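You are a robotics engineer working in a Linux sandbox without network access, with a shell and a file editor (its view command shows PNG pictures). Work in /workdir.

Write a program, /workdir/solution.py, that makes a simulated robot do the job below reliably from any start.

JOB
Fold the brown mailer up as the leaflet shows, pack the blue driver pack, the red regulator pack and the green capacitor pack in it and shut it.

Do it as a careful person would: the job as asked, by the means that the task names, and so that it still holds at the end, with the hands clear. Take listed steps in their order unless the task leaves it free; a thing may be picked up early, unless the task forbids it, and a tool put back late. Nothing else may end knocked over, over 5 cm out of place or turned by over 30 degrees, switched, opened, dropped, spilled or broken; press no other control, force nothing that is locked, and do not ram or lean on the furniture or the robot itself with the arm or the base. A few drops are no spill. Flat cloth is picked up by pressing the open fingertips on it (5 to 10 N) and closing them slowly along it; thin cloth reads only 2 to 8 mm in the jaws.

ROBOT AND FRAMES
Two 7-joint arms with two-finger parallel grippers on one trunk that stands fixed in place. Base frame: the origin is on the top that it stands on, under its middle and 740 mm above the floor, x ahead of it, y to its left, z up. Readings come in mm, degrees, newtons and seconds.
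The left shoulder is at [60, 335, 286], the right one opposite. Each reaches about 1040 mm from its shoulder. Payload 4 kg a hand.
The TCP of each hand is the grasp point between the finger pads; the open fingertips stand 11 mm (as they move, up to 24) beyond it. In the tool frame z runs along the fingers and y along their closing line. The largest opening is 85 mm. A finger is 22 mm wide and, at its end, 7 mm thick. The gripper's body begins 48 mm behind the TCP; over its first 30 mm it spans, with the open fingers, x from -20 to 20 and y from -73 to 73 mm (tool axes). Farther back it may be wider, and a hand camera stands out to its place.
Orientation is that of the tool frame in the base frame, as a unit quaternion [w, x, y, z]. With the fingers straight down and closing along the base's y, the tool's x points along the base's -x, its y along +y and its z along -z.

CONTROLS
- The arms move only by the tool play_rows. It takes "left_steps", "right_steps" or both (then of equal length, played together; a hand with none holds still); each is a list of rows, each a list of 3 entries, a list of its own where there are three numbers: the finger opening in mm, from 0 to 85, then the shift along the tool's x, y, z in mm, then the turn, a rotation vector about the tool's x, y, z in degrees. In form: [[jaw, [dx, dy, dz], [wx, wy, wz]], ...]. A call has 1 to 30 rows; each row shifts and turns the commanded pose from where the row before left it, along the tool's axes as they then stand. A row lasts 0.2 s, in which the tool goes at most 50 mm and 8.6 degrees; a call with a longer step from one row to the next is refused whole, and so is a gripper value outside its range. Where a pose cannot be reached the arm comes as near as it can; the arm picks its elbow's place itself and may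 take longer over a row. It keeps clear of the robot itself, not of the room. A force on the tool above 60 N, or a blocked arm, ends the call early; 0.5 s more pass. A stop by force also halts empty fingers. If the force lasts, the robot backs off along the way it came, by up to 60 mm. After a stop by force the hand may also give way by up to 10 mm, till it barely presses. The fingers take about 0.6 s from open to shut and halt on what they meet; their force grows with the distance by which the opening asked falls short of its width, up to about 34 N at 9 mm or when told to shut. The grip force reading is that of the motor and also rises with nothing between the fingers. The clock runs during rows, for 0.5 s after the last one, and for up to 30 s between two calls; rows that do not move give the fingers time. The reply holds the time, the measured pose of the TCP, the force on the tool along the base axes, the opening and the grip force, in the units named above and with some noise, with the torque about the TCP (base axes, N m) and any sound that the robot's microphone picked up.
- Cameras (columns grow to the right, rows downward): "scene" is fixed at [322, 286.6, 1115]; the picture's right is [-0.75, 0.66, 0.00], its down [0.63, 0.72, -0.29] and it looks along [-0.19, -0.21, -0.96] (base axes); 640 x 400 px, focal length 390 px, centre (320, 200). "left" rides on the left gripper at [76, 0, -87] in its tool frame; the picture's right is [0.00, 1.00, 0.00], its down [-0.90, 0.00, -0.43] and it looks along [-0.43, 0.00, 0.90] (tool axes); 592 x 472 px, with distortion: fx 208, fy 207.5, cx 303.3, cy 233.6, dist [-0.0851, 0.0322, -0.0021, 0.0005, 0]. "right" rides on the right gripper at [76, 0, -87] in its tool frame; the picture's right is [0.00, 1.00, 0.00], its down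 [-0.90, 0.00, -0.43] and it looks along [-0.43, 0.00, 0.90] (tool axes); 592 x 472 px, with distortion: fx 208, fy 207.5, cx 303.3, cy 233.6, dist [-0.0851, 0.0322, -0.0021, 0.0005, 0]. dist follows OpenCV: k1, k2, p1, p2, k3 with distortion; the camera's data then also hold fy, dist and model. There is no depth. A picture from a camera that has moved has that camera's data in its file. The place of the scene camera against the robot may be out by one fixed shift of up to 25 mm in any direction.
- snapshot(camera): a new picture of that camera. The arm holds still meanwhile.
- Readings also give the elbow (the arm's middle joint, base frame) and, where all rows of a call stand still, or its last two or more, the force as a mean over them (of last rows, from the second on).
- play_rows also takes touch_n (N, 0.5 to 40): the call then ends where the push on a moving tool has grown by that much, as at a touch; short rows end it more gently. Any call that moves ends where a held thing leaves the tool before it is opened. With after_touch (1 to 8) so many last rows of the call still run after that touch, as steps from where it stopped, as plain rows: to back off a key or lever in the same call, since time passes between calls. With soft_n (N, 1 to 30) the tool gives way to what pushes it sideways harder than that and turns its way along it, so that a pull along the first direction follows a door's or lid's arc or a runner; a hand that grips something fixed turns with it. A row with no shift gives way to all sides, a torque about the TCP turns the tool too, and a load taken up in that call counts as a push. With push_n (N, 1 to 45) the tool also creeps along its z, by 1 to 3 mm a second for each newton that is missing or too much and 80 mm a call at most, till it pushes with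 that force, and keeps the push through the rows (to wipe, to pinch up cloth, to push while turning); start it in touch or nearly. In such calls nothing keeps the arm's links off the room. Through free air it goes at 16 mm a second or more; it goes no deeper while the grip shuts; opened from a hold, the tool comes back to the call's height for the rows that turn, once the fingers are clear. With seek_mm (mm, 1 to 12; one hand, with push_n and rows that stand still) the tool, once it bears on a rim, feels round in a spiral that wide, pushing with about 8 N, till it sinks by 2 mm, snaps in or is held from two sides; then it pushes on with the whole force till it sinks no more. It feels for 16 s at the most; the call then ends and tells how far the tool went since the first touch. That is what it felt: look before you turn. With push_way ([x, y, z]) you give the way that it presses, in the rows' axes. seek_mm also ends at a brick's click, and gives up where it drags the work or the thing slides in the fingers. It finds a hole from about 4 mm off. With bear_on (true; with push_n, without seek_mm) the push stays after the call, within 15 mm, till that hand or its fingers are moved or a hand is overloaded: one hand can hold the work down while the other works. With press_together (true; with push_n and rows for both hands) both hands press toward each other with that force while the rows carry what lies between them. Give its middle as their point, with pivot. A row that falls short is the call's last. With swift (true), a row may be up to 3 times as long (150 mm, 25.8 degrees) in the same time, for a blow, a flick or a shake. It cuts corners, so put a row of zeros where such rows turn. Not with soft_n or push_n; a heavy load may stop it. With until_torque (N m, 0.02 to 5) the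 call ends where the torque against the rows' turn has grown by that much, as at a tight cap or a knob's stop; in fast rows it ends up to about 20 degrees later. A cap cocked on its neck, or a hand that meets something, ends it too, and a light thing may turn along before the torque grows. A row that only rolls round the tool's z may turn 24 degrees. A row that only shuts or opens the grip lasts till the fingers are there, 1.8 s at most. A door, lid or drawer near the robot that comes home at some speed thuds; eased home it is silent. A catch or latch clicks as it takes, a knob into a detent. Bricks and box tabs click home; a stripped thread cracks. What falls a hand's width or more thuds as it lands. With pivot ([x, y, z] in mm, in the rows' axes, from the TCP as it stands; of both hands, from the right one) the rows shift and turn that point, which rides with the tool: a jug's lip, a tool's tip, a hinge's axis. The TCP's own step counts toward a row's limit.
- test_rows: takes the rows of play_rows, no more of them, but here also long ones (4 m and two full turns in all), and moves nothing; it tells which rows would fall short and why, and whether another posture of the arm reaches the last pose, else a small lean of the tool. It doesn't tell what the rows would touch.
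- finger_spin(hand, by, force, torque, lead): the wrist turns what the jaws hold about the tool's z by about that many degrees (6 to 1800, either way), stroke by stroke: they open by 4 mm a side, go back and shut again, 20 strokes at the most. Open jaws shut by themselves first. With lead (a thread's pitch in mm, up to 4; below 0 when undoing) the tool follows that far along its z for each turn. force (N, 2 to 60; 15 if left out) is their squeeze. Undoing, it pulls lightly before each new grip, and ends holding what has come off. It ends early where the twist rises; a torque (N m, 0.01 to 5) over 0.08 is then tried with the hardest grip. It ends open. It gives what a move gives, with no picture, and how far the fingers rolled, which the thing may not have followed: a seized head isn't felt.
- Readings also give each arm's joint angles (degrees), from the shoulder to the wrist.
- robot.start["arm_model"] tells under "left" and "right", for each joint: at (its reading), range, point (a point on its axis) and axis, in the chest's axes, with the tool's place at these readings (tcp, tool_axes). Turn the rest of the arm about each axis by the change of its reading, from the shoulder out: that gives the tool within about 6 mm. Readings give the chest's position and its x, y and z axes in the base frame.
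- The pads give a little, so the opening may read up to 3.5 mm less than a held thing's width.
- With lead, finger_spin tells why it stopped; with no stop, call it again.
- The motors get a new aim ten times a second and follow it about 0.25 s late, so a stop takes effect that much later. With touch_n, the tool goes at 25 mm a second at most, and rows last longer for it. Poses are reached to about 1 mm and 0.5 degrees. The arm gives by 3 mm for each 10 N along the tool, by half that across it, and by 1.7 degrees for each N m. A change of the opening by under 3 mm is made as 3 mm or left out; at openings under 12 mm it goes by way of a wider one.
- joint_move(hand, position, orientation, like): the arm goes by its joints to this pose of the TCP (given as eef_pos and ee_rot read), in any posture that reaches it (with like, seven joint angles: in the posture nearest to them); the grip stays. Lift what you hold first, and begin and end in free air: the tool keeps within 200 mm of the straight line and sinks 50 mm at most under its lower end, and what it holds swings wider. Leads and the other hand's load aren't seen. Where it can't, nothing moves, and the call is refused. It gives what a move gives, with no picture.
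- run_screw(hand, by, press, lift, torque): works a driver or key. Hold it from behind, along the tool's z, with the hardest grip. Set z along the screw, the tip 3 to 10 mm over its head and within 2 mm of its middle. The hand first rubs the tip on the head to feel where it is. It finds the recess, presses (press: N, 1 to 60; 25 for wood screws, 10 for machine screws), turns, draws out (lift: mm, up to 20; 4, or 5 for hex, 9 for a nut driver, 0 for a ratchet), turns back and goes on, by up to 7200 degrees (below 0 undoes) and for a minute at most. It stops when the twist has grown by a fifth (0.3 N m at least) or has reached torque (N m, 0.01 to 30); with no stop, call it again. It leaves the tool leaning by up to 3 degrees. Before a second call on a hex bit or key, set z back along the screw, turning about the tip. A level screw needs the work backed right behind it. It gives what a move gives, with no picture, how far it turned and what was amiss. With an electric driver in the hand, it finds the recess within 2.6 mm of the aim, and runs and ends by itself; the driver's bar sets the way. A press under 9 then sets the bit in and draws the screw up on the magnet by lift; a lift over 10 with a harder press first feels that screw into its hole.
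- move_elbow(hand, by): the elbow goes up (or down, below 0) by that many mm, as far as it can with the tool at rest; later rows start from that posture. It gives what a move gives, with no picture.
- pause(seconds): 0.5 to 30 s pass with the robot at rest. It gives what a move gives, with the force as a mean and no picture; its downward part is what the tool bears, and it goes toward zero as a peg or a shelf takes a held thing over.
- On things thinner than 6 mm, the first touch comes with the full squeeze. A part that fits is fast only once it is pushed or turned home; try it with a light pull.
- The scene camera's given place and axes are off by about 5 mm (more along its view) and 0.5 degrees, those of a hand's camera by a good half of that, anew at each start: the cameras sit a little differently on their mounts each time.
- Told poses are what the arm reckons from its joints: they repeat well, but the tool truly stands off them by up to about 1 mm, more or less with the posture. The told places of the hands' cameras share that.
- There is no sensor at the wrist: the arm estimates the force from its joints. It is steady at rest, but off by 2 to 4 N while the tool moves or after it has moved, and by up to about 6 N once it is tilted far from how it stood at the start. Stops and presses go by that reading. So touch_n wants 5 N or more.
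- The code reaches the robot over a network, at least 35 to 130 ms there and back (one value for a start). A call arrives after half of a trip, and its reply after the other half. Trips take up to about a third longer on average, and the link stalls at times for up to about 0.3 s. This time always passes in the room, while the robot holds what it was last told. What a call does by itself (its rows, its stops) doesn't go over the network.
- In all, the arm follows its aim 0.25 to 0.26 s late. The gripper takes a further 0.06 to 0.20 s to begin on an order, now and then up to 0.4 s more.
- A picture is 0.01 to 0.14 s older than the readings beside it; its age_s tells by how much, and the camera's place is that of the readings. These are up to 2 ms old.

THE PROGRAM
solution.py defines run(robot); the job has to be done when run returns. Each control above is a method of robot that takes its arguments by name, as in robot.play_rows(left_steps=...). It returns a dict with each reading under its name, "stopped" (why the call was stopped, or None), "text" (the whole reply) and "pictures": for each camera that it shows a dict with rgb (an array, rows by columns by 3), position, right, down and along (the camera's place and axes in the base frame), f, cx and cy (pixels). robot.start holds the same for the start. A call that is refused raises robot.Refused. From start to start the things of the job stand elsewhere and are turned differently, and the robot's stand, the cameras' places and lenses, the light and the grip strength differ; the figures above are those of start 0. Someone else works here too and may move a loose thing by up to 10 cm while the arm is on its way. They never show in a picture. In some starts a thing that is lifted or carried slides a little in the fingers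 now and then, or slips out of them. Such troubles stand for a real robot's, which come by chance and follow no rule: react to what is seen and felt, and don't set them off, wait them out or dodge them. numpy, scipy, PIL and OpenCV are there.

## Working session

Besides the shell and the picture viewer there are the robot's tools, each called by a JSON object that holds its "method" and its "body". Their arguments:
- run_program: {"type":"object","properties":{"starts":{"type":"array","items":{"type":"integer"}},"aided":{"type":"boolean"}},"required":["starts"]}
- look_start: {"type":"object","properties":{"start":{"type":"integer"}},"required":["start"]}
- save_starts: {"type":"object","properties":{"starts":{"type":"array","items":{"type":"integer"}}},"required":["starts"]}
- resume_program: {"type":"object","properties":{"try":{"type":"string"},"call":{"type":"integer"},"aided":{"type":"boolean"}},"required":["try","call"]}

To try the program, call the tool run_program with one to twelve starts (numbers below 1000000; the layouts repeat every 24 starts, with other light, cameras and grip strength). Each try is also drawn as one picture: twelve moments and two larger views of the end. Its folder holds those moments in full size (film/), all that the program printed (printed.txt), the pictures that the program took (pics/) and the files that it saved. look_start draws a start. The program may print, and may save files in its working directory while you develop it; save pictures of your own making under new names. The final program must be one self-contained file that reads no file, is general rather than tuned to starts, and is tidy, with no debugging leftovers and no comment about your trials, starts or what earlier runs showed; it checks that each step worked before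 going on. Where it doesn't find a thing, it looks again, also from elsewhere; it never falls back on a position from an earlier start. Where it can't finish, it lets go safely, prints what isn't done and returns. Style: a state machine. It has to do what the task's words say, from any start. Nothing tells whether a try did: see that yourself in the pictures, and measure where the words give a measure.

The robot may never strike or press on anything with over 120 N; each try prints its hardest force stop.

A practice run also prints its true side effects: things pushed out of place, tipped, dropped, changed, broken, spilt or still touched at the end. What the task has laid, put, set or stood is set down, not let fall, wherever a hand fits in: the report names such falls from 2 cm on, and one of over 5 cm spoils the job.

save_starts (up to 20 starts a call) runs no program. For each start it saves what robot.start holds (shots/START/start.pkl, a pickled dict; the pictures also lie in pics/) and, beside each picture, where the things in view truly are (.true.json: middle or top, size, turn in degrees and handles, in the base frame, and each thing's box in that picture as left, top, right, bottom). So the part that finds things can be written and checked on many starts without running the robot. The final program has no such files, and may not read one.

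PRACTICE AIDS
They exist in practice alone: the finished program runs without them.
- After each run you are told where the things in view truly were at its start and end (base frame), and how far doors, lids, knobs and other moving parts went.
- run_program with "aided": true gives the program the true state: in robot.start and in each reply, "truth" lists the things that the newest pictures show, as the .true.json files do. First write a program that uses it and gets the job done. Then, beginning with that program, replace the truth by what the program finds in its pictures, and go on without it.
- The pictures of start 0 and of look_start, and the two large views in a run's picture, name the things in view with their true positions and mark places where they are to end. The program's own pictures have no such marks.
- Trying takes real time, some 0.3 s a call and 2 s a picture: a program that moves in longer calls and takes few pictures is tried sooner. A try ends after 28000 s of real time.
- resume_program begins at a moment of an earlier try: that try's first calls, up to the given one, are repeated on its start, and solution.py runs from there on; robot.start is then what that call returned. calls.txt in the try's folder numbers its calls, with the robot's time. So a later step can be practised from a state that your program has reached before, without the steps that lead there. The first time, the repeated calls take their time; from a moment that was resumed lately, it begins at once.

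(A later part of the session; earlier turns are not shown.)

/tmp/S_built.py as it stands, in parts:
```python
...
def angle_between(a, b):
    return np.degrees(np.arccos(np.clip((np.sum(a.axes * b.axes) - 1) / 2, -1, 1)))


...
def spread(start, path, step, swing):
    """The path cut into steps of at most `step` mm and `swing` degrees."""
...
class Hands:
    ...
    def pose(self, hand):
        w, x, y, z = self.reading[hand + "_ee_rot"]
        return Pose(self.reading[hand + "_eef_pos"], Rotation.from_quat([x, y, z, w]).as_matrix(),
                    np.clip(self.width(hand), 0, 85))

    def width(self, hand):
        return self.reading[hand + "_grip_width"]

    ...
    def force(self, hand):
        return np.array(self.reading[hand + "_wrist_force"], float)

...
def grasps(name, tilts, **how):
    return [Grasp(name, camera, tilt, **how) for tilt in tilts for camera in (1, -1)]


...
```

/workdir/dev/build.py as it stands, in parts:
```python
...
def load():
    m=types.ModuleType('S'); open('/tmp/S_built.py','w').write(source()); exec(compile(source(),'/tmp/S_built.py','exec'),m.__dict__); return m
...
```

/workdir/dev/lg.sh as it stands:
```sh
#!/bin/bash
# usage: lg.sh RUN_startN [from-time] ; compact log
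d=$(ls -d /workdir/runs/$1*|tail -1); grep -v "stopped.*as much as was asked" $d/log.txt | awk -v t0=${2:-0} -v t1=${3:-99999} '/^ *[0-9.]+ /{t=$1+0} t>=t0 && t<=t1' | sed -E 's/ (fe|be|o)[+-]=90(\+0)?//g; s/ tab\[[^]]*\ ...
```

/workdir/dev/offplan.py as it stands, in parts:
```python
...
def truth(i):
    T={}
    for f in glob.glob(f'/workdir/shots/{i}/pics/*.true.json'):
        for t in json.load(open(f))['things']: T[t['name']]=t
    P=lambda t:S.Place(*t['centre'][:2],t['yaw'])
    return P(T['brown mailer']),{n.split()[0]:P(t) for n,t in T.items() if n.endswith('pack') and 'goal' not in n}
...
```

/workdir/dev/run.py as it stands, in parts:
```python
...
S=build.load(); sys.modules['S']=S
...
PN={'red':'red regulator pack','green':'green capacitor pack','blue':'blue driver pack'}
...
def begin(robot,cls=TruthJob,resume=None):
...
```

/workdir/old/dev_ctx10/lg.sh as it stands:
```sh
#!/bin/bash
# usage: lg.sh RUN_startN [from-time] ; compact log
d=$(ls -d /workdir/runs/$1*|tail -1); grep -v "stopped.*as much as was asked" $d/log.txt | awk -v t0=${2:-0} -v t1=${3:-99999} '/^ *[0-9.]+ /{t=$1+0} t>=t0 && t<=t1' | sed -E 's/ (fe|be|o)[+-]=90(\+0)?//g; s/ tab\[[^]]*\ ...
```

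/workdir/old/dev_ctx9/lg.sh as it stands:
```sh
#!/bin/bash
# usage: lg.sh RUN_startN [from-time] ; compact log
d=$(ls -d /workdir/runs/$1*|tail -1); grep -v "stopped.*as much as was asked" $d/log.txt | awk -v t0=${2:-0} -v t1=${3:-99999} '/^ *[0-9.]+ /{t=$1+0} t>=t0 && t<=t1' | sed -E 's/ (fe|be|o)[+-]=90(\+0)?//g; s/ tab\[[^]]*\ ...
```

View /workdir/tmp/a.png

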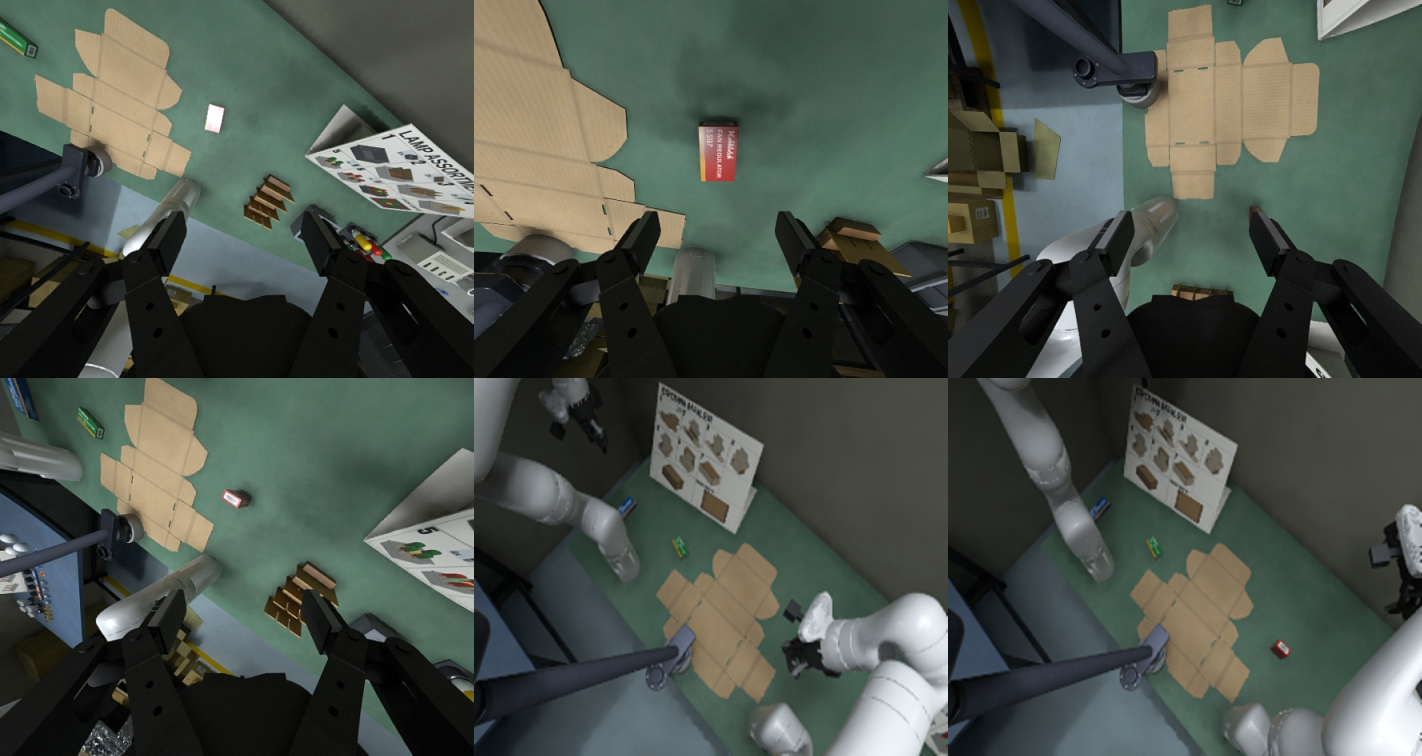

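```bash
cd /workdir && cat > tmp/q.py <<'E'
import pickle,numpy as np
for t in ('0069.2_left','0099.9_right','0124.4_left','0131.9_right'):
    p=pickle.load(open(f'runs/056_start169/pic_{t}.pkl','rb'))
    print(t,{k:(v['centre'],v['yaw'],v.get('tilt')) for k,v in p['truth'].items() if 'pack' in k and k in p['fresh']},p['reading']['right_eef_pos'],p['reading']['right_ee_rot'],p['reading']['right_grip_width'])
E
dev/py tmp/q.py; sed -n 1,12p runs/056_start169/log.txt | cut -c1-200; cat dev/d_bot.py; cat dev/a_geom.py | sed -n 1,153p
```

```text
0069.2_left {'blue driver pack': ([270.0, 323.0, 11.0], -20.0, 0), 'red regulator pack': ([333.0, -305.0, 11.0], -164.0, 0), 'green capacitor pack': ([239.0, 219.0, 11.0], -104.0, 0)} [289.5, -110.2, 470.1] [0.004, 0.013, 1.0, 0.002] 85.2
0099.9_right {'blue driver pack': ([178.0, 481.0, 11.0], 1.0, 0), 'red regulator pack': ([333.0, -305.0, 11.0], -164.0, 0), 'green capacitor pack': ([239.0, 219.0, 11.0], -104.0, 0)} [336.0, -303.3, 141.2] [0.01, 0.987, 0.137, -0.088] 85.2
0124.4_left {'blue driver pack': ([178.0, 481.0, 11.0], 1.0, 0), 'red regulator pack': ([305.0, -322.0, 38.0], 1.0, 90), 'green capacitor pack': ([239.0, 219.0, 11.0], -104.0, 0)} [185.8, -242.4, 334.2] [-0.164, 0.696, 0.696, 0.064] 0.0
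0131.9_right {'blue driver pack': ([178.0, 481.0, 11.0], 1.0, 0), 'red regulator pack': ([305.0, -322.0, 38.0], 1.0, 90), 'green capacitor pack': ([239.0, 219.0, 11.0], -104.0, 0)} [316.4, -466.0, 354.9] [-0.172, 0.951, 0.256, -0.021] 85.2
  0.0 == survey  |133,-49,2 y-87 t0| 
   survey (+0.3 +0.5 -0.1) red(+0.4 +0.4 -0.3) green(-0.9 +0.5 +0.1) blue(-0.7 +1.5 +0.8) far 640.0
 46.5 == make_room  |133,-49,2 y-87 t0| 
   pick 73 blue left awk 58 w 40.0 (+1.3 -1.5 +36.8) > (+2.2 -2.4 +36.7) w39.5
   stopped 83: stopped in row 21 (left hand): the force on the tool changed by as much as was asked; the commanded pose now lies on the row's line, as far along as t
 87.6 == make_room  |133,-49,2 y-87 t0| 
   plan 2s: ('way 6 by right', [(['left', 'right'], '(313.3, -148.5, 362.9 deg)')], ['red', 'red'])
   pick 104 red right awk 10 w 46.0 (+28.4 +17.4 +14.7) > (+28.6 +15.8 +14.5) w0.0
!! Trouble with the front wall: the fingers do not have the red pack
103.7 == recover R[266 190 32] F[-0 -1 1] g0 |133,-49,2 y-87 t0| 
   inspect 2 views 0s (+0.9 +0.5 -0.1) sup0.99/482  red(+28.6 +15.8 +14.5)
!! Trouble with the front wall: the red pack is not to be seen


# ---------------------------------------------------------------- moving the hands

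class Trouble(Exception):
    """A step went otherwise than planned."""


class Hands:
    """Both arms: keeps the readings and the pose that each hand was last sent to."""

    def __init__(self, robot):
        self.robot = robot
        self.reading = dict(robot.start)
        self.aim = {hand: self.pose(hand) for hand in HANDS}
        self.laden, self.clicks = False, 0

    def pose(self, hand):
        w, x, y, z = self.reading[hand + "_ee_rot"]
        return Pose(self.reading[hand + "_eef_pos"], Rotation.from_quat([x, y, z, w]).as_matrix(),
                    np.clip(self.width(hand), 0, 85))

    def width(self, hand):
        return self.reading[hand + "_grip_width"]

    def joints(self, hand):
        return np.array(self.reading[hand + "_joint angles"], float)

    def force(self, hand):
        return np.array(self.reading[hand + "_wrist_force"], float)

    def note(self, reply):
        self.reading.update(reply)
        self.clicks += "".join(re.findall("heard.*", reply["text"])).count("click")
        return reply

    def wait(self, seconds):
        self.note(self.robot.pause(seconds=seconds))

    def look(self, camera):
        return self.note(self.robot.snapshot(camera=camera))["pictures"][camera]

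    def resync(self, hand):
        self.aim[hand] = self.pose(hand).moved(jaw=self.aim[hand].jaw)

    def rows(self, hand, poses):
        rows, last = [], self.aim[hand]
        for pose in poses:
            spin = Rotation.from_matrix(last.axes.T @ pose.axes).as_rotvec()
            rows.append([pose.jaw, (last.axes.T @ (pose.at - last.at)).tolist(), np.degrees(spin).tolist()])
            last = pose
        return rows

    def play(self, paths, step=45.0, swing=8.0, **options):
        """Moves the hands along their paths together; returns why that was stopped, or None. Card
        that slips off the fingertips stops a call too: then the rest of the path is taken up again."""
        poses = {hand: spread(self.aim[hand], path, step, swing) for hand, path in paths.items()}
        count = max(len(p) for p in poses.values())
        poses = {hand: p + p[-1:] * (count - len(p)) for hand, p in poses.items()}
        while count:
            part = {hand: p[:30] for hand, p in poses.items()}
            steps = {hand + "_steps": self.rows(hand, p) for hand, p in part.items()}
            stopped = self.note(self.robot.play_rows(**steps, **options))["stopped"]
            row = re.search(r"row (\d+)", stopped or "")
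            done = min(int(row[1]) if row else 30, count)
            self.aim.update({hand: p[done - 1] for hand, p in part.items()})
            short = [hand for hand in part if np.linalg.norm(self.pose(hand).at - self.aim[hand].at) > 25]
            if stopped or short:
                aims = dict(self.aim)
                for hand in HANDS:
                    self.resync(hand)
                if self.laden or "left the tool" not in (stopped or ""):
                    return stopped or f"the {short[0]} arm fell short"
                for hand in HANDS:
                    if hand not in paths and np.linalg.norm(aims[hand].at - self.aim[hand].at) > 2:
                        self.go(hand, [aims[hand]])
                return self.play({hand: p[done:] or p[-1:] for hand, p in poses.items()}, step, swing, **options)
            poses, count = {hand: p[done:] for hand, p in poses.items()}, count - done
        return None

    def go(self, hand, path, step=45.0, swing=8.0):
        stopped = self.play({hand: path}, step, swing)
        if stopped:
            raise Trouble(stopped)

    def joints_allow(self, hand, path):
        poses = [path[i] for i in np.unique(np.linspace(0, len(path) - 1, 30).astype(int))]
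        text = self.robot.test_rows(**{hand + "_steps": self.rows(hand, poses)})["text"]
        return all(float(miss) <= 4 for miss in re.findall(r"short by ([\d.]+) mm", text))

    def joint_move(self, hand, pose, like):
        x, y, z, w = Rotation.from_matrix(pose.axes).as_quat().tolist()
        try:
            reply = self.robot.joint_move(hand=hand, position=pose.at.tolist(), orientation=[w, x, y, z],
                                          like=[float(angle) for angle in like])
        except self.robot.Refused as refusal:
            raise Trouble(str(refusal)) from refusal
        self.note(reply)
        self.resync(hand)
        if reply["stopped"]:
            raise Trouble(reply["stopped"])
import re
from collections import Counter
from itertools import groupby, product

import cv2
import numpy as np
from scipy import ndimage, sparse
from scipy.sparse.csgraph import dijkstra
from scipy.spatial import cKDTree
from scipy.spatial.transform import Rotation

HANDS = ("left", "right")
OTHER = {"left": "right", "right": "left"}
SIDE = {"left": 1, "right": -1}
EX, EY, EZ = np.eye(3)


# ---------------------------------------------------------------- geometry

def vec(*values):
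    return np.array(values, float)


def unit(v):
    return np.asarray(v, float) / np.linalg.norm(v)


def dot(a, b):
    return a[..., 0] * b[..., 0] + a[..., 1] * b[..., 1] + a[..., 2] * b[..., 2]


def turn(axis, degrees):
    return Rotation.from_rotvec(unit(axis) * np.radians(degrees)).as_matrix()


def cos(degrees):
    return np.cos(np.radians(degrees))


def sin(degrees):
    return np.sin(np.radians(degrees))


def wrap(degrees):
    return degrees - 360.0 * np.rint(degrees / 360.0)


def upright(camera_side):
    """Tool orientation with the fingers straight down and the camera on the given side."""
    x = unit([camera_side[0], camera_side[1], 0.0])
    return np.column_stack([x, np.cross(-EZ, x), -EZ])


def lean(toward, degrees):
    """Rotation that tips the wrist of an upright hand toward a level direction."""
    return turn(np.cross(EZ, toward), degrees)


class Place:
    """A frame lying on the table: origin and turn about the vertical."""

    def __init__(self, x, y, yaw):
        self.x, self.y, self.yaw = float(x), float(y), float(yaw)
        self.origin = vec(x, y, 0)
        self.axes = turn(EZ, yaw)

    def to_base(self, points):
        return np.asarray(points, float) @ self.axes.T + self.origin

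    def from_base(self, points):
        return (np.asarray(points, float) - self.origin) @ self.axes

    def poses(self, path):
        return [Pose(self.to_base(p.at), self.axes @ p.axes, p.jaw, p.rows) for p in path]

    def near(self, other, distance, degrees):
        return np.linalg.norm(self.origin - other.origin) < distance and abs(wrap(self.yaw - other.yaw)) < degrees

    def __repr__(self):
        return f"({self.x:.1f}, {self.y:.1f}, {self.yaw:.1f} deg)"


class Pose:
    """A waypoint of a hand: TCP, tool axes, opening, and the least number of rows to get there."""

    def __init__(self, at, axes, jaw, rows=1):
        self.at, self.axes, self.jaw, self.rows = np.asarray(at, float), axes, float(jaw), rows

    def moved(self, shift=(0, 0, 0), jaw=None, rows=1):
        return Pose(self.at + np.asarray(shift, float), self.axes, self.jaw if jaw is None else jaw, rows)

    def back(self, distance, jaw=None, rows=1):
        return self.moved(-distance * self.axes[:, 2], jaw, rows)

    def raised(self, height):
        return self.moved((0, 0, max(0.0, height - self.at[2])))

    def swung(self, axis, centre, degrees, rows=1):
        spin = turn(axis, degrees)
        return Pose(centre + spin @ (self.at - centre), spin @ self.axes, self.jaw, rows)

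    def kept(self, seconds):
        return self.moved(rows=round(5 * seconds))


FINGER_HALF_WIDTH = 11.0
FINGER_THICKNESS = 7.5


def tip_reach(jaw):
    """How far the fingertips stand beyond the TCP at this opening."""
    return np.sqrt(57.15 ** 2 - (jaw / 2 - 5.3) ** 2) - 32.9


def tip_corners(axes, jaw, finger=None):
    """Corners of the fingertips' ends from the TCP; `finger` is a direction that picks one of the two."""
    sides = (-1, 1) if finger is None else (np.sign(axes[:, 1] @ finger),)
    corners = [(sx * FINGER_HALF_WIDTH, sy * (jaw / 2 + t), tip_reach(jaw))
               for sx in (-1, 1) for sy in sides for t in (0, FINGER_THICKNESS)]
    return np.array(corners) @ axes.T


def tip_at(point, axes, jaw=0.0, toward=(), finger=None, rows=1):
    """The pose that puts the middle of the fingertip at `point`, or, along each of the
    mutually square directions in `toward`, its foremost corner."""
    corners = tip_corners(axes, jaw, finger)
    offset = corners.mean(0)
    for direction in toward:
        offset = offset + direction * ((corners @ direction).max() - offset @ direction)
    return Pose(np.asarray(point, float) - offset, axes, jaw, rows)


def angle_between(a, b):
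    return np.degrees(np.arccos(np.clip((np.sum(a.axes * b.axes) - 1) / 2, -1, 1)))


def between(a, b, share):
    spin = Rotation.from_matrix(a.axes.T @ b.axes).as_rotvec()
    return Pose(a.at + share * (b.at - a.at), a.axes @ Rotation.from_rotvec(share * spin).as_matrix(),
                a.jaw + share * (b.jaw - a.jaw))


def spread(start, path, step, swing):
    """The path cut into steps of at most `step` mm and `swing` degrees."""
    poses = []
    for goal in path:
        angle = angle_between(start, goal)
        count = int(max(goal.rows, np.ceil(np.linalg.norm(goal.at - start.at) / step), np.ceil(angle / swing)))
        for i in range(1, count + 1):
            poses.append(between(start, goal, i / count).moved(jaw=goal.jaw))
        start = goal
    return poses
```

```bash
cd /workdir && cat > solution.py <<'E'
import sys; sys.path.insert(0,'/workdir/dev')
from run import *
def run(robot):
    job,state,spy=begin(robot,resume='056_start169')
    h=job.hands; h.aim={k:h.pose(k) for k in S.HANDS}; spy.verbose=0
    hand='right'
    gs=S.grasps('red',(10,-10)); p=job.loose['red']
    g=min(gs,key=lambda g:S.angle_between(p.poses(g.take)[0],h.pose(hand)))
    poses=S.spread(h.aim[hand],p.poses(g.take),25,8)
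    for q in poses:
        h.go(hand,[q]); t=spy.truth[PN['red']]
        print(round(spy.t,1),h.pose(hand).at,h.width(hand),h.force(hand),t['centre'],t['yaw'],t['tilt'],PN['red'] in spy.fresh)
E
```

```text
(no output)
```

{"method": "resume_program", "body": {"try": "056_start169", "call": 51, "aided": true}}

```text
start 169: the program crashed; ended at 106 s after 6 calls; force stops 1, the hardest at 60 N; side effects: none; picture: runs/057_start169/film.png
truly, at the start (base frame, mm): brown mailer middle [133.0, -49.0, 2.0], turned -87.0 degrees; blue driver pack middle [270.0, 323.0, 11.0], turned -20.0 degrees; brown mailer inside top [137.0, -49.0, 3.0], turned -87.0 degrees; red regulator pack middle [333.0, -305.0, 11.0], turned -164.0 degrees; green capacitor pack middle [239.0, 219.0, 11.0], turned -104.0 degrees; leaflet middle [475.0, 315.0, 133.0], turned -79.0 degrees; brown mailer tuck flap middle [404.0, -36.0, 2.0], turned to -0.0 degrees (shut 90.0, open 0.0); brown mailer right lid wing middle [322.0, -152.0, 2.0], turned to 0.0 degrees (shut 90.0, open 0.0); brown mailer lid middle [317.0, -40.0, 2.0], turned to -0.0 degrees (shut 90.0, open 0.0); brown mailer right back ear middle [230.0, -166.0, 2.0], turned to 0.0 degrees (shut 90.0, open 0.0); brown mailer back wall middle [226.0, -44.0, 2.0], turned to -0.0 degrees (shut 90.0, open 0.0); brown mailer left lid wing middle [311.0, 72.0, 2.0], turned to 0.0 degrees (shut 90.0, open 0.0); brown mailer left back ear middle [218.0, 77.0, 2.0], turned to 0.0 degrees (shut 90.0, open 0.0)
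truly, at the end (base frame, mm): brown mailer middle [133.0, -49.0, 2.0], turned -87.0 degrees; blue driver pack middle [178.0, 481.0, 11.0], turned 1.0 degrees; brown mailer inside top [137.0, -49.0, 3.0], turned -87.0 degrees; red regulator pack middle [281.0, -340.0, 11.0], turned -155.0 degrees; green capacitor pack middle [239.0, 219.0, 11.0], turned -104.0 degrees; brown mailer right lid wing middle [322.0, -152.0, 2.0], turned to 0.0 degrees (shut 90.0, open 0.0); brown mailer right back ear middle [230.0, -166.0, 2.0], turned to 0.0 degrees (shut 90.0, open 0.0); brown mailer right inner wall middle [143.0, -254.0, 2.0], turned to 0.0 degrees (shut 90.0, open 0.0); brown mailer right wall top middle [141.0, -218.0, 2.0], turned to 0.0 degrees (shut 90.0, open 0.0); brown mailer right outer wall middle [140.0, -181.0, 2.0], turned to -0.0 degrees (shut 90.0, open 0.0); brown mailer lid middle [317.0, -40.0, 2.0], turned to -0.0 degrees (shut 90.0, open 0.0); brown mailer tuck flap middle [404.0, -36.0, 2.0], turned to -0.0 degrees (shut 90.0, open 0.0); brown mailer back wall middle [226.0, -44.0, 2.0], turned to -0.0 degrees (shut 90.0, open 0.0); card divider middle [246.0, -600.0, 48.0], turned -90.0 degrees; brown mailer right front ear middle [48.0, -174.0, 2.0], turned to -0.0 degrees (shut 90.0, open 0.0); card divider middle [202.0, -600.0, 48.0], turned -90.0 degrees
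truly, parts that move: brown mailer tuck flap turns from 90 (shut) to 0 (open) degrees: -0 at the start, -0 to -0 on the way, -0 at the end; brown mailer right lid wing turns from 90 (shut) to 0 (open) degrees: 0 at the start, 0 to 0 on the way, 0 at the end; brown mailer lid turns from 90 (shut) to 0 (open) degrees: -0 at the start, -0 to -0 on the way, -0 at the end; brown mailer right back ear turns from 90 (shut) to 0 (open) degrees: 0 at the start, 0 to 0 on the way, 0 at the end; brown mailer back wall turns from 90 (shut) to 0 (open) degrees: -0 at the start, -0 to -0 on the way, -0 at the end; brown mailer left lid wing turns from 90 (shut) to 0 (open) degrees: 0 at the start, 0 to 0 on the way, 0 at the end; brown mailer left back ear turns from 90 (shut) to 0 (open) degrees: 0 at the start, 0 to 0 on the way, 0 at the end; brown mailer left inner wall turns from 90 (shut) to 0 (open) degrees: 0 at the start, 0 to 0 on the way, 0 at the end
101.3 [ 337. -304.  121.] 76.0 [ 0. -0.  1.] [333.0, -305.0, 11.0] -164.0 0 True
102.1 [ 337. -305.  101.] 76.0 [ 0. -1.  1.] [333.0, -305.0, 11.0] -164.0 0 True
102.9 [ 337. -305.   78.] 76.5 [-0. -0.  0.] [317.0, -333.0, 11.0] -159.0 0 True
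103.8 [ 338. -305.   54.] 76.0 [-0. -0.  1.] [302.0, -363.0, 11.0] -154.0 0 True
104.6 [ 339. -305.   34.] 77.2 [-1. -0.  9.] [302.0, -363.0, 13.0] -154.0 3 True
Traceback (most recent call last):
  File "solution.py", line 11, in run
    h.go(hand,[q]); t=spy.truth[PN['red']]
    ~~~~^^^^^^^^^^
  File "/tmp/S_built.py", line 434, in go
    raise Trouble(stopped)
S.Trouble: stopped in row 1 (right hand): the force on the tool passed its limit at 60 N (the readings are from after the stop); the commanded pose is now the measured one
```

```bash
cd /workdir && for s in 168 170 172 173 190 176 177; do echo "--- $s"; grep -h "^ *[0-9.]* == " runs/056_start$s/log.txt | awk '{printf "%s ",$3}'; echo; grep -h "!!\|refused\|   test\|confirm\|pick\|packed\|passed its limit\|blocked\|tuck" runs/056_start$s/log.txt | grep -v "is folded" | cut -c1-130; grep -c click runs/056_start$s/log.txt; done
```

```text
--- 168
survey make_room make_room front_wall back_wall ears ears ears ears packs packs packs flap wings wings lid end 
   pick 73 green left awk 14 w 36.0 (-0.5 -1.9 +0.2) > (+0.5 -3.4 -0.2) w38.0
   pick 486 blue left awk 0 w 40.0 (+0.9 +1.5 -0.5) > (-1.6 +0.4 -0.2) w39.1
   confirm 649 (+0.2 -1.4 +0.2) > (+2.9 -0.9 +0.3) 
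   confirm 739 (+1.7 -1.1 +0.5) > (+3.1 -1.2 +0.0) 
   pick 770 red left awk 33 w 46.0 (+1.3 +0.5 +0.1) > (+1.0 +1.4 -0.1) w46.0
   packed red True [-31.   9.  14.] y-90 t 0
   pick 817 green left awk 20 w 36.0 (+2.0 +0.0 +1.0) > (+1.9 +0.9 +0.5) w35.3
   confirm 833 (+1.1 -1.2 +0.8) > (-0.4 -2.5 +0.5) 
   packed green True [28.  9. 14.] y89 t 0
   pick 863 blue left awk 0 w 40.0 (-0.2 +1.0 -0.2) > (-2.1 +0.4 +0.2) w39.5
   confirm 882 (+1.3 -1.4 +0.7) > (+2.5 -0.5 +0.5) 
   packed blue True [ 3. -9. 36.] y-1 t 0
1129.7    tuck True L[1 -35 113] F[2 1 5] g39 R[109 -6 83] F[-1 -2 30] g68 |167,-58,2 y-35 t0| L=63 T=120
2
--- 170
survey make_room make_room make_room front_wall front_wall front_wall front_wall back_wall ears ears ears ears packs packs packs flap wings wings lid end 
   pick 71 green left awk 71 w 36.0 (+2.1 +17.5 -38.7) > (+3.3 +19.1 -38.8) w35.5
   pick 99 blue left awk 47 w 40.0 (-0.2 -2.1 +2.4) > (-0.2 -0.5 +4.0) w42.1
   pick 146 blue right awk 33 w 40.0 (+4.0 +3.0 +2.0) > (+0.2 +1.0 +0.2) w39.4
   confirm 1044 (+2.9 -0.3 +0.0) > (+3.0 +0.2 +0.0) 
   pick 1067 red right awk 33 w 46.0 (+0.2 +0.7 -0.2) > (-0.9 +1.6 -0.0) w46.0
   packed red True [-31.   5.  14.] y91 t 0
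   pick 1106 green left awk 20 w 36.0 (+0.3 -1.6 +0.3) > (+1.3 -0.3 +0.5) w35.5
   packed green True [29. 10. 14.] y-91 t 0
   pick 1148 blue right awk 20 w 40.0 (+1.6 +0.2 -0.7) > (+0.7 +2.2 -0.0) w39.4
   packed blue True [ 3. -8. 36.] y0 t 0
1428.6    tuck True L[109 -7 82] F[6 -2 16] g67 R[0 -36 112] F[3 -4 1] g40 |413,-268,2 y140 t0| L=63 T=120 o+=90 tab[90.4  1.5]
2
--- 172
survey make_room front_wall back_wall ears ears ears ears packs packs packs flap wings wings lid end 
   pick 196 red right awk 0 w 46.0 (-0.6 -0.2 +0.2) > (-2.4 +0.7 -0.0) w46.1
   pick 678 red right awk 0 w 46.0 (+2.6 -0.4 -1.6) > (+1.3 -0.3 -0.5) w46.4
   packed red True [-33.  10.  14.] y-89 t 0
   pick 719 green left awk 20 w 36.0 (-1.4 +2.2 -0.2) > (-0.8 -0.3 -0.1) w35.3
   confirm 730 (+2.6 +0.6 -0.1) > (+3.7 -0.1 -0.3) 
   packed green True [25.  9. 14.] y90 t 0
   pick 764 blue left awk 0 w 40.0 (-0.3 -0.4 +0.1) > (+1.3 -1.7 +0.4) w39.6
   packed blue True [-2. -7. 36.] y0 t 0
   confirm 810 (-0.6 +0.6 +0.4) > (+3.0 -1.8 +0.1) 
   confirm 862 (+3.0 +0.8 +0.3) > (+2.5 -0.7 +0.1) 
1038.5    tuck True L[0 -32 113] F[1 -1 5] g41 R[107 -11 84] F[2 2 18] g68 |418,247,2 y-150 t0| L=60 T=124 o+=90 tab[90.3  1. ]
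2
--- 173
survey make_room front_wall back_wall ears ears ears ears packs packs packs flap wings wings lid end 
   confirm 226 (-0.5 -1.4 -0.4) > (+0.2 -2.7 -0.4) 
   pick 562 red right awk 0 w 46.0 (+0.5 +1.7 +0.0) > (-0.2 -0.0 -0.0) w46.1
   packed red True [-34.  10.  14.] y90 t 0
   pick 602 green right awk 0 w 36.0 (+2.7 -0.8 +0.4) > (+1.5 -0.5 -0.0) w35.6
   confirm 615 (+0.3 -0.4 -0.5) > (+2.2 -1.5 -0.5) 
   packed green True [27. 10. 14.] y-89 t 0
   pick 642 blue right awk 20 w 40.0 (-1.1 +2.2 -0.1) > (-0.4 +0.4 +0.0) w39.6
   packed blue True [-1. -8. 36.] y180 t 0
886.1    tuck True L[108 -9 82] F[3 -4 23] g70 R[0 -37 112] F[-0 -0 4] g40 |361,32,2 y-176 t0| L=63 T=117
2
--- 190
survey recover make_room make_room make_room front_wall back_wall ears ears ears ears packs packs packs flap wings wings lid end 
!! Trouble with finding the things: the blue pack is not to be seen
   pick 114 green right awk 45 w 70.0 (+0.8 +1.3 +0.1) > (-0.3 +1.6 +0.3) w68.9
   pick 141 blue right awk 45 w 40.0 (+1.9 -0.4 +0.6) > (+0.3 -0.4 +0.2) w39.2
   pick 730 red left awk 33 w 46.0 (-0.7 -1.4 +0.2) > (+1.3 -2.2 +0.2) w45.8
   packed red True [-32.  10.  14.] y-89 t 0
   pick 768 green right awk 0 w 36.0 (-0.1 +0.3 -0.2) > (-0.1 -1.5 -0.2) w35.7
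   packed green True [24.  6. 14.] y91 t 0
   pick 812 blue right awk 33 w 40.0 (-0.8 +0.5 -0.6) > (-1.1 +1.4 -0.6) w39.2
   confirm 819 (+0.9 +0.9 +0.3) > (+0.9 +0.9 +0.3) kept
   packed blue True [-0. -6. 36.] y-179 t 0
   confirm 1017 (-1.2 +0.7 +0.3) > (-2.6 +1.0 +0.2) 
   confirm 1056 (-1.9 +0.7 +0.2) > (-2.5 +0.7 +0.3) 
1066.5    tuck True L[-0 -35 113] F[-0 -0 6] g40 R[107 -7 84] F[2 -2 32] g70 |156,-64,2 y-36 t0| L=62 T=121 w+=91
2
--- 176
survey make_room make_room front_wall back_wall ears ears ears ears packs packs packs flap wings wings lid end 
   pick 71 blue left awk 34 w 40.0 (+0.8 +0.7 +0.6) > (+0.5 +0.6 +0.7) w41.9
   refused joint_move it found no way there; nothing moved
   confirm 518 (+0.9 +0.4 +0.5) > (+2.8 -1.3 +0.5) 
   pick 584 red left awk 33 w 46.0 (+1.4 +1.9 -0.3) > (+1.5 -0.8 -0.4) w46.1
   packed red True [-31.  11.  14.] y91 t 0
   pick 630 green left awk 0 w 36.0 (+0.4 -1.1 +0.8) > (+0.6 -1.6 +0.6) w35.5
   packed green True [27. 10. 14.] y90 t 0
   pick 666 blue left awk 0 w 40.0 (+4.1 +3.0 +0.4) > (+0.8 +2.5 +0.5) w39.0
   confirm 675 (+2.1 -0.7 +0.2) > (+2.5 +1.9 +0.0) 
   packed blue True [ 4. -9. 36.] y-0 t 0
   confirm 699 (+2.0 -0.5 +0.2) > (+2.8 -1.2 +0.1) 
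   confirm 757 (+0.9 -0.1 -0.1) > (+2.2 -1.5 -0.1) 
   confirm 870 (+0.2 +0.1 +0.6) > (+2.7 +0.5 +0.6) 
921.0    tuck True L[107 -9 82] F[2 2 32] g70 R[0 -36 109] F[-1 -0 4] g41 |303,-62,2 y100 t0| L=64 T=120 o+=90 tab[90.2  0.2]
2
--- 177
survey make_room front_wall back_wall ears ears ears ears packs packs packs flap wings wings lid end 
   confirm 455 (+0.7 +0.1 +0.0) > (+2.5 -0.0 +0.0) 
   pick 529 red left awk 33 w 46.0 (-0.3 +2.5 +0.5) > (+1.4 +0.6 -0.3) w46.1
   packed red True [-32.  13.  14.] y90 t 0
   pick 565 green right awk 33 w 36.0 (+0.6 +0.9 +0.3) > (-0.8 -0.1 +0.3) w35.5
   packed green True [26.  7. 14.] y90 t 0
   pick 605 blue right awk 33 w 40.0 (+1.0 +1.4 +0.6) > (-0.2 +1.7 +0.7) w39.6
   confirm 618 (+1.2 +0.6 -0.4) > (+1.2 +0.6 -0.4) kept
   packed blue True [-0. -7. 36.] y0 t 0
860.4    tuck True L[-1 -36 111] F[1 -3 5] g40 R[-108 -8 84] F[-0 2 26] g68 |370,36,2 y89 t0| L=64 T=119 o-=90 tab[-90.3   0.9]
2
```

```bash
cd /workdir && W=200 dev/lg.sh 056_start170 100 520 | head -50; cat dev/g_plan.py
```

```text
123.0 == make_room  |151,-6,2 y-104 t0| 
   plan 1s: ('way 9 by right', [(['left', 'right'], '(311.5, -86.4, 218.2)')], ['blue', 'blue'])
   pick 146 blue right awk 33 w 40.0 (+4.0 +3.0 +2.0) > (+0.2 +1.0 +0.2) w39.4
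   plan 1s: ('way 9 by right', [(['left', 'right'], '(311.5, -86.4, 218.2)')], [])
   inspect 4 views 5s (-0.7 -0.4 -0.4) sup0.99/914 F=0+0 fe-=0-0 fe+=0-1
283.7 == front_wall  |305,-97,2 y-137 t0| 
   plan 2s: ('way 9 by right', [(['left', 'right'], '(324.3, -97.4, 222.6)')], [])
   inspect 4 views 5s (-0.0 -0.9 +0.1) sup0.99/899 F=0+1 fe-=0+0 fe+=0-2
394.6 == front_wall  |319,-102,2 y-135 t0| 
   plan 2s: ('way 0 by left', [(['left', 'right'], '(319.0, -142.9, 232.6)')], [])
   inspect 4 views 4s (-0.7 -0.2 -0.4) sup0.99/940 F=3+1 fe-=0-0 fe+=0-1
517.6 == front_wall  |326,-138,2 y-129 t0| F=3
   plan 1s: ('way 9 by right', [(['left', 'right'], '(345.3, -138.2, 223.1)')], [])
   inspect 2 views 2s (-0.9 -0.4 -0.3) sup0.97/490 F=87-0 fe-=-15+0 fe+=-15+1


# ---------------------------------------------------------------- choosing where and how to do a step

REGRIP_COST, PACK_COST = 300.0, 600.0
LEAST_SLACK, EASY_SLACK = 6.0, 18.0
SITE_STEP, SITE_TURN = 20.0, 7.5
UPPER_BALLS = 11


class Room:
    """What is known of the table: where it bears, how high things stand on it, and how far ahead the hands may go."""

    CELL, CORNER, SHAPE = 5.0, vec(-300, -1100), (220, 440)
    LEVEL, CLUTTER_HEIGHT, BEHIND = 15, 300, -200.0

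    def __init__(self, top, heights, far):
        self.support = self.CELL * (ndimage.distance_transform_edt(top) - ndimage.distance_transform_edt(~top))
        free = heights <= np.arange(0, 1.5 * self.CLUTTER_HEIGHT, self.LEVEL)[:, None, None]
        self.clear = np.int16(ndimage.distance_transform_edt(free, (self.LEVEL, self.CELL, self.CELL)))
        self.far, self.ends = float(far), (self.cells()[top, 1].min(), self.cells()[top, 1].max())

    @classmethod
    def mapped(cls, views, figures):
        """The table as the views show it. Whatever is not table, floor, robot or one of the figures is clutter,
        which reaches up to where some view sees the table past it."""
        cells = cls.cells()
        table, floor = (mean_seen(seen_as(kind, views, cells), 0) for kind in ("table", "floor"))
        bare = ndimage.binary_opening(table > 0.3, iterations=4)
        top = cv2.fillConvexPoly(np.zeros(cls.SHAPE, np.uint8), cv2.convexHull(np.argwhere(bare)[:, ::-1]), 1) > 0
        spared = post_gap(cells) < 40
        for figure in figures:
            spared |= cKDTree(figure.points[:, :2]).query(cells[..., :2])[0] < (65 if figure.body is MAILER else 25)
        clutter = ndimage.binary_opening(~spared & ~(np.where(top, table, floor) > 0.3), np.ones((13, 13)))
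        heights, rim = np.zeros(cls.SHAPE), clutter & ndimage.binary_dilation(bare, iterations=30)
        for z in range(0, cls.CLUTTER_HEIGHT, cls.LEVEL):
            solid = clutter.copy()
            solid[rim] = z == 0 or ~(seen_as("table", views, cells[rim] + z * EZ) > 0.8).any(0)
            heights[ndimage.binary_closing(solid, iterations=2) & clutter] = z + cls.LEVEL
        edge = cells[top, 0].max()
        walled = clutter[np.abs(cells[..., 0] - edge - 100) < cls.CELL].mean() > 0.7
        return cls(top, heights, edge if walled else edge + 330)

    @classmethod
    def cells(cls):
        return np.dstack([cls.CORNER + cls.CELL * np.stack(np.indices(cls.SHAPE), -1), np.zeros(cls.SHAPE)])

    @classmethod
    def index(cls, points):
        i, j = (np.clip((points[..., k] - float(cls.CORNER[k])) / cls.CELL + 0.5, 0, cls.SHAPE[k] - 1).astype(np.int32)
                for k in (0, 1))
        return i * cls.SHAPE[1] + j

    def inside(self, points):
        """How far inside the table's edge these points are."""
        return self.support.take(self.index(points))

    def clutter_gap(self, points, radii=0.0):
        level = np.clip(points[..., 2] / self.LEVEL - 0.5, 0, len(self.clear) - 1).astype(np.int32)
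        ends = np.minimum(self.far - points[..., 0], points[..., 0] - self.BEHIND)
        return np.minimum(self.clear.take(self.index(points) + level * self.support.size), ends) - radii


def spots(centre, reach, step):
    """Points on the table's level, so far apart and within `reach` of the centre."""
    stride = round(step / Room.CELL)
    cells = Room.cells()[::stride, ::stride].reshape(-1, 3)
    return cells[(np.linalg.norm(cells - centre, axis=1) < reach) & (np.abs(cells[:, 0] - 250) < 400)]


def post_gap(points, radii=0.0, own=None):
    """Distance to the robot's mast and to the columns of its arms; the points' own arm counts up to its shoulder."""
    x, y, z = np.moveaxis(points, -1, 0)
    apart = np.hypot(x, y) - 25 - np.float32(25) * (z - radii < 120)
    for hand in HANDS:
        column = np.hypot(x - 60, y - 330 * SIDE[hand]) - 52
        apart = np.minimum(apart, np.maximum(column, z - 345) if hand == own else column)
    return apart - radii


def pack_gap(name, place, points, radii=0.0):
    outside = np.maximum(np.abs(place.from_base(points) - PACKS[name][2] / 2 * EZ) - PACKS[name] / 2, 0)
    return np.sqrt(dot(outside, outside)) - radii


class Sites:
    """Many places of the mailer at once, as rows of x, y and turn."""

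    def __init__(self, rows):
        self.rows = np.atleast_2d(np.asarray(rows, float))
        self.origins = np.float32(self.rows * (1, 1, 0))
        c, s = cos(self.rows[:, 2]), sin(self.rows[:, 2])
        self.axes = np.float32([[c, -s, 0 * c], [s, c, 0 * c], [0 * c, 0 * c, 0 * c + 1]]).transpose(2, 0, 1)

    def points(self, points):
        return np.float32(points) @ self.axes.transpose(0, 2, 1) + self.origins[:, None]


class Reach:
    """One hand's path at each of some sites: its slack, the joint angles, and the room that the arm takes."""

    def __init__(self, arm, room, path, sites):
        at, axes = sampled(path)
        at, axes = sites.points(at), sites.axes[:, None] @ np.float32(axes)
        self.slack, self.joints, elbow, wrist = arm.follow(at, axes)
        self.lowest = int(at[0, :, 2].argmin())
        for pose in arm.refused:
            self.slack[(np.linalg.norm(at[:, self.lowest] - pose.at, axis=1) < 45)
                       & ((axes[:, self.lowest] * pose.axes).sum((1, 2)) > 1 + 2 * cos(12))] = -1
        rows = np.flatnonzero(self.slack >= LEAST_SLACK)
        balls = arm.balls(at[rows], axes[rows], elbow[rows], wrist[rows])
        free = np.minimum(room.clutter_gap(balls, ARM_BALLS).min((1, 2)),
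                          post_gap(balls[:, :, 4:], ARM_BALLS[4:], arm.hand).min((1, 2)))
        self.slack[rows] = np.minimum(self.slack[rows], free / 2)
        self.balls = np.zeros((len(at), *balls.shape[1:]), np.float32)
        self.balls[rows] = balls

    def gap_to(self, other, rows):
        """Between either arm and all of the other, which is at its lowest; the ways themselves keep
        the two grippers apart."""
        mine, theirs = self.balls[rows], other.balls[rows, other.lowest][:, None]
        upper, lower = slice(UPPER_BALLS), slice(UPPER_BALLS, None)
        return np.minimum(gap(mine[..., upper, :], ARM_BALLS[upper], theirs, ARM_BALLS),
                          gap(mine[..., lower, :], ARM_BALLS[lower], theirs[..., upper, :], ARM_BALLS[upper])).min(1)


class Take:
    """A grasp of a loose pack by one hand, with a map of the distance to the room that the hand needs for it."""

    def __init__(self, grasp, hand, reach):
        self.grasp, self.hand = grasp, hand
        self.cost = 3 * grasp.awkwardness + 25 * max(EASY_SLACK - reach.slack[0], 0)
        self.balls = reach.balls[0, reach.lowest]

    def room_left(self, points):
        """Least distance from the hand, on its way straight down, to each set of the mailer's points."""
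        balls = np.column_stack([self.balls, np.sqrt(55 ** 2 - ARM_BALLS ** 2)])
        swept = np.vstack([balls + vec(0, 0, rise, 0) for rise in np.arange(0, points[..., 2].max() + 15, 15)])
        apart, _ = cKDTree(swept).query(np.concatenate([points, 0 * points[..., :1]], -1), distance_upper_bound=80)
        return apart.min(-1) - 55


class Plan:
    """The way, the hand that does the work, the drags (grip, places) before it, and the packs in the way."""

    def __init__(self, way, worker, drags, blocking):
        self.way, self.worker, self.drags, self.blocking = way, worker, drags, blocking


class Planner:
    def __init__(self, arms, room, place, angles, packs):
        self.arms, self.room, self.place, self.angles = arms, room, place, angles
        self.here = Sites([place.x, place.y, place.yaw])
        cells = Room.cells()
        self.posts = post_gap(cells)
        self.packs = {name: pack_gap(name, at, cells) for name, at in packs.items()}
        self.points = footprint([angles])
        margins, apart = self.margins(self.here, self.points)
        self.allowed = np.minimum(margins - 3, 0)
        self.nearest = {name: min(18, apart[name][0] - 3) for name in apart}

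    def overhang(self, sites):
        """By how much a corner of the mailer's bottom juts further over the table's edge than is comfortable."""
        corners = sites.points([(x, y, 0) for x in (-HALF_LENGTH, HALF_LENGTH) for y in (-HALF_WIDTH, HALF_WIDTH)])
        return np.maximum(-20 - self.room.inside(corners).min(1), 0)

    def margins(self, sites, points):
        """How well the mailer lies on the table and clears what stands there, and its distance to each pack."""
        placed = sites.points(points)
        cells = Room.index(placed)
        return (np.column_stack([30 - self.overhang(sites), self.room.inside(sites.points([(0, 0, 0), BACK_CREASE])) - 30,
                                 np.minimum(self.room.clear.take(cells), self.room.far - placed[..., 0]).min(1) - 15,
                                 self.posts.take(cells[:, points[:, 2] > 6]).min(1, initial=99) - 10]),
                {name: apart.take(cells[:, points[:, 2] < 35]).min(1) for name, apart in self.packs.items()})

    def choices(self, sites, ways, points):
        """For each way and working hand: the cost of doing it at each site, and the packs that it would touch."""
        margins, apart = self.margins(sites, points)
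        stands = np.flatnonzero((margins >= self.allowed).all(1))
        if len(stands) == 0:
            return
        count, sites, reaches = len(margins), Sites(sites.rows[stands]), {}

        def reach(hand, path):
            key = (hand, id(path[0]), len(path))
            if key not in reaches:
                reaches[key] = Reach(self.arms[hand], self.room, from_above(path), sites)
            return reaches[key]

        for way, worker in [(way, worker) for way in ways for worker in ([way.take.hand] if way.take else HANDS)]:
            work = reach(worker, way.work)
            borne = self.room.inside(sites.points([(x, y, 0) for x, y in [(0, 0), *way.feet]])).min(1) > 20
            slack = np.where(borne, work.slack, -1)
            rows = np.flatnonzero(slack >= LEAST_SLACK)
            if way.take and len(rows):
                rows = rows[way.take.room_left(sites.points(points[points[:, 2] > 8])[rows]) > 13]
            for hold in way.holds:
                if len(rows):
                    held = reach(OTHER[worker], hold)
                    rows = rows[held.slack[rows] >= LEAST_SLACK]
                    slack[rows] = np.minimum.reduce([slack[rows], held.slack[rows], work.gap_to(held, rows) / 2])
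                    rows = rows[slack[rows] >= LEAST_SLACK]
            if len(rows):
                balls, radii = work.balls[rows, :, 8:], ARM_BALLS[8:]
                cells, over = Room.index(balls), np.maximum(balls[..., 2] - 22, 0)
                hits = {name: apart[name] < self.nearest[name] for name in self.packs}
                for name, field in self.packs.items():
                    hits[name][stands[rows]] |= (np.hypot(field.take(cells), over) - radii).min((1, 2)) < 8
                cost = np.full(count, np.inf)
                strain = np.maximum(EASY_SLACK - slack[rows], 0) + self.overhang(sites)[rows]
                cost[stands[rows]] = (way.take.cost if way.take else 0) + 25 * strain
                yield way, worker, cost + PACK_COST * sum(hits.values()), hits

    def grid(self):
        """The sites that the mailer could be slid to, with their numbers on a lattice through its place."""
        x, y = (start + SITE_STEP * np.arange(np.floor((min(low, start) - start) / SITE_STEP),
                                              np.ceil((max(high, start) - start) / SITE_STEP) + 1)
                for start, low, high in ((self.place.x, 130, 450), (self.place.y, -300, 300)))
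        rows = np.stack(np.meshgrid(x, y, self.place.yaw + np.arange(0, 360, SITE_TURN), indexing="ij"), -1)
        near = self.room.inside(rows) > min(25, self.room.inside(self.place.origin) - 1)
        margins, apart = self.margins(Sites(rows[near]), self.points)
        near[near] = stands = (margins >= self.allowed).all(1)
        numbers = np.full(near.shape, -1)
        numbers[near] = np.arange(near.sum())
        return Sites(rows[near]), numbers, {name: apart[name][stands] < self.nearest[name] for name in apart}

    def gripping(self, grip, sites):
        """The slack of a grip at each site, and the angles of the joints from the elbow on."""
        reaches = [Reach(self.arms[hand], self.room, [way_up(path[0])[-1], path[-1]], sites) for hand, path in grip.items()]
        slack = np.min([reach.slack for reach in reaches], 0)
        if len(reaches) == 2:
            rows = np.flatnonzero(slack >= LEAST_SLACK)
            slack[rows] = np.minimum(slack[rows], reaches[0].gap_to(reaches[1], rows) / 2)
        return slack, np.hstack([reach.joints[:, -1, 3:] for reach in reaches])

    def grips(self, packed):
        """The ways to hold the mailer for sliding it."""
        if self.angles["lid"] > 15:
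            return []
        if self.angles["front"] < 60:
            cages = [dict(zip(HANDS, cage)) for cage in CAGES]
            return [cage for cage in cages if self.gripping(cage, self.here)[0][0] >= LEAST_SLACK][:10]
        return [{hand: path} for path in (SHALLOW_PINCHES if packed else DEEP_PINCHES).values() for hand in HANDS]

    def routes(self, sites, numbers, touched, grips):
        """Least cost of getting to each site with each grip (the last layer: with none), and the way back."""
        count, start = len(sites.rows), int(np.abs(sites.rows - self.here.rows).sum(1).argmin())
        pairs = np.vstack([np.column_stack([a.ravel(), b.ravel()]) for a, b in
                           ((numbers[:-1], numbers[1:]), (numbers[:, :-1], numbers[:, 1:]), (numbers, np.roll(numbers, 1, 2)))])
        pairs = pairs[(pairs >= 0).all(1)]
        pairs = np.vstack([pairs, pairs[:, ::-1]])
        hits, overhang = sum(touched.values()) + np.zeros(count), self.overhang(sites)
        weights = SITE_STEP + 2 * overhang[pairs[:, 1]] + PACK_COST * np.maximum(hits[pairs[:, 1]] - hits[pairs[:, 0]], 0)
        free, edges, usable = len(grips) * count, [], []
        for layer, grip in enumerate(grips):
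            slack, joints = self.gripping(grip, sites)
            able = slack >= LEAST_SLACK
            kept = able[pairs].all(1) & (np.abs(joints[pairs[:, 0]] - joints[pairs[:, 1]]).max(1) < 40)
            strain = np.maximum(EASY_SLACK - slack[pairs[kept, 1]], 0)
            nodes = np.flatnonzero(able)
            edges += [np.column_stack([pairs[kept] + layer * count, weights[kept] + strain]),
                      np.column_stack([nodes + free, nodes + layer * count, REGRIP_COST + 10 * overhang[nodes]]),
                      np.column_stack([nodes + layer * count, nodes + free, np.ones(len(nodes))])]
            usable.append(able)
        edges = np.vstack(edges)
        graph = sparse.csr_matrix((edges[:, 2], edges[:, :2].T.astype(int)), shape=(free + count,) * 2)
        cost, before = dijkstra(graph, indices=start + free, return_predecessors=True)
        return cost.reshape(-1, count), before, usable

    def plan(self, ways, shapes, grips):
        """The cheapest way to do a step, here or wherever the mailer can be slid to."""
        points = footprint([{**self.angles, **shape} for shape in shapes])

        def layer_of(way, worker):
            grip = {OTHER[worker]: way.holds[0]} if way.holds else None
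            return next((i for i, g in enumerate(grips) if same_grip(g, grip)), len(grips))

        best = (np.inf, None)
        for way, worker, cost, hits in self.choices(self.here, ways, points):
            if cost[0] < best[0]:
                best = (cost[0], Plan(way, worker, [], [n for n in hits if hits[n][0]]))
        if best[0] < 200 or not grips:
            return best[1]
        sites, numbers, touched = self.grid()
        reached, before, usable = self.routes(sites, numbers, touched, grips)
        order = np.argsort(reached[-1])
        order = order[np.isfinite(reached[-1][order])]
        best = (np.inf,)
        for batch in np.array_split(order, len(order) // 800 + 1):
            if len(batch) == 0 or reached[-1][batch[0]] > best[0]:
                break
            for way, worker, cost, hits in self.choices(Sites(sites.rows[batch]), ways, points):
                layer = layer_of(way, worker)
                total = cost + reached[layer][batch] + REGRIP_COST * bool(way.holds and layer == len(grips))
                i = int(total.argmin())
                if total[i] < best[0]:
                    best = (total[i], way, worker, layer * len(sites.rows) + batch[i], [n for n in hits if hits[n][i]])
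        if best[0] == np.inf:
            return None
        _, way, worker, node, blocking = best
        trail = []
        while node >= 0:
            trail.insert(0, divmod(node, len(sites.rows)))
            node = before[node]
        blocking = [name for name, hit in touched.items() if any(hit[site] for _, site in trail)] + blocking
        clear = ~np.any([self.overhang(sites) > 0, *touched.values()], 0)
        drags = []
        for layer, run in groupby(trail, key=lambda step: step[0]):
            rows = sites.rows[[site for _, site in run]]
            if len(rows) > 1:
                drags.append((grips[layer], straightened(rows, sites.rows[usable[layer] & clear])))
        return Plan(way, worker, drags, blocking)


def footprint(shapes):
    """The points that the mailer takes up in all these shapes, thinned out."""
    points = np.vstack([mailer_points(shape) for shape in shapes])
    cells = np.column_stack([np.rint(points[:, :2] / 8), np.digitize(points[:, 2], (6, 35))])
    return points[np.unique(cells, axis=0, return_index=True)[1]]


def same_grip(a, b):
    return bool(a and b) and a.keys() == b.keys() and all(a[hand] is b[hand] for hand in a)


def lattice(rows, start):
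    steps = np.rint((rows - start) / vec(SITE_STEP, SITE_STEP, SITE_TURN)).astype(int)
    return {(i, j, k % round(360 / SITE_TURN)) for i, j, k in steps}


def straightened(rows, allowed):
    """A lattice route cut short wherever a straight slide stays on allowed sites, as closely spaced places."""
    rows = np.column_stack([rows[:, :2], np.unwrap(rows[:, 2], period=360)])
    allowed, places, i = lattice(allowed, rows[0]), [], 0
    while i < len(rows) - 1:
        j = next(j for j in range(len(rows) - 1, i, -1)
                 if j == i + 1 or lattice(np.linspace(rows[i], rows[j], 3 * (j - i)), rows[0]) <= allowed)
        length = np.linalg.norm(rows[j, :2] - rows[i, :2]) / 16 + abs(rows[j, 2] - rows[i, 2]) / 6
        places += [Place(*row) for row in np.linspace(rows[i], rows[j], int(length) + 2)[1:]]
        i = j
    return places
```

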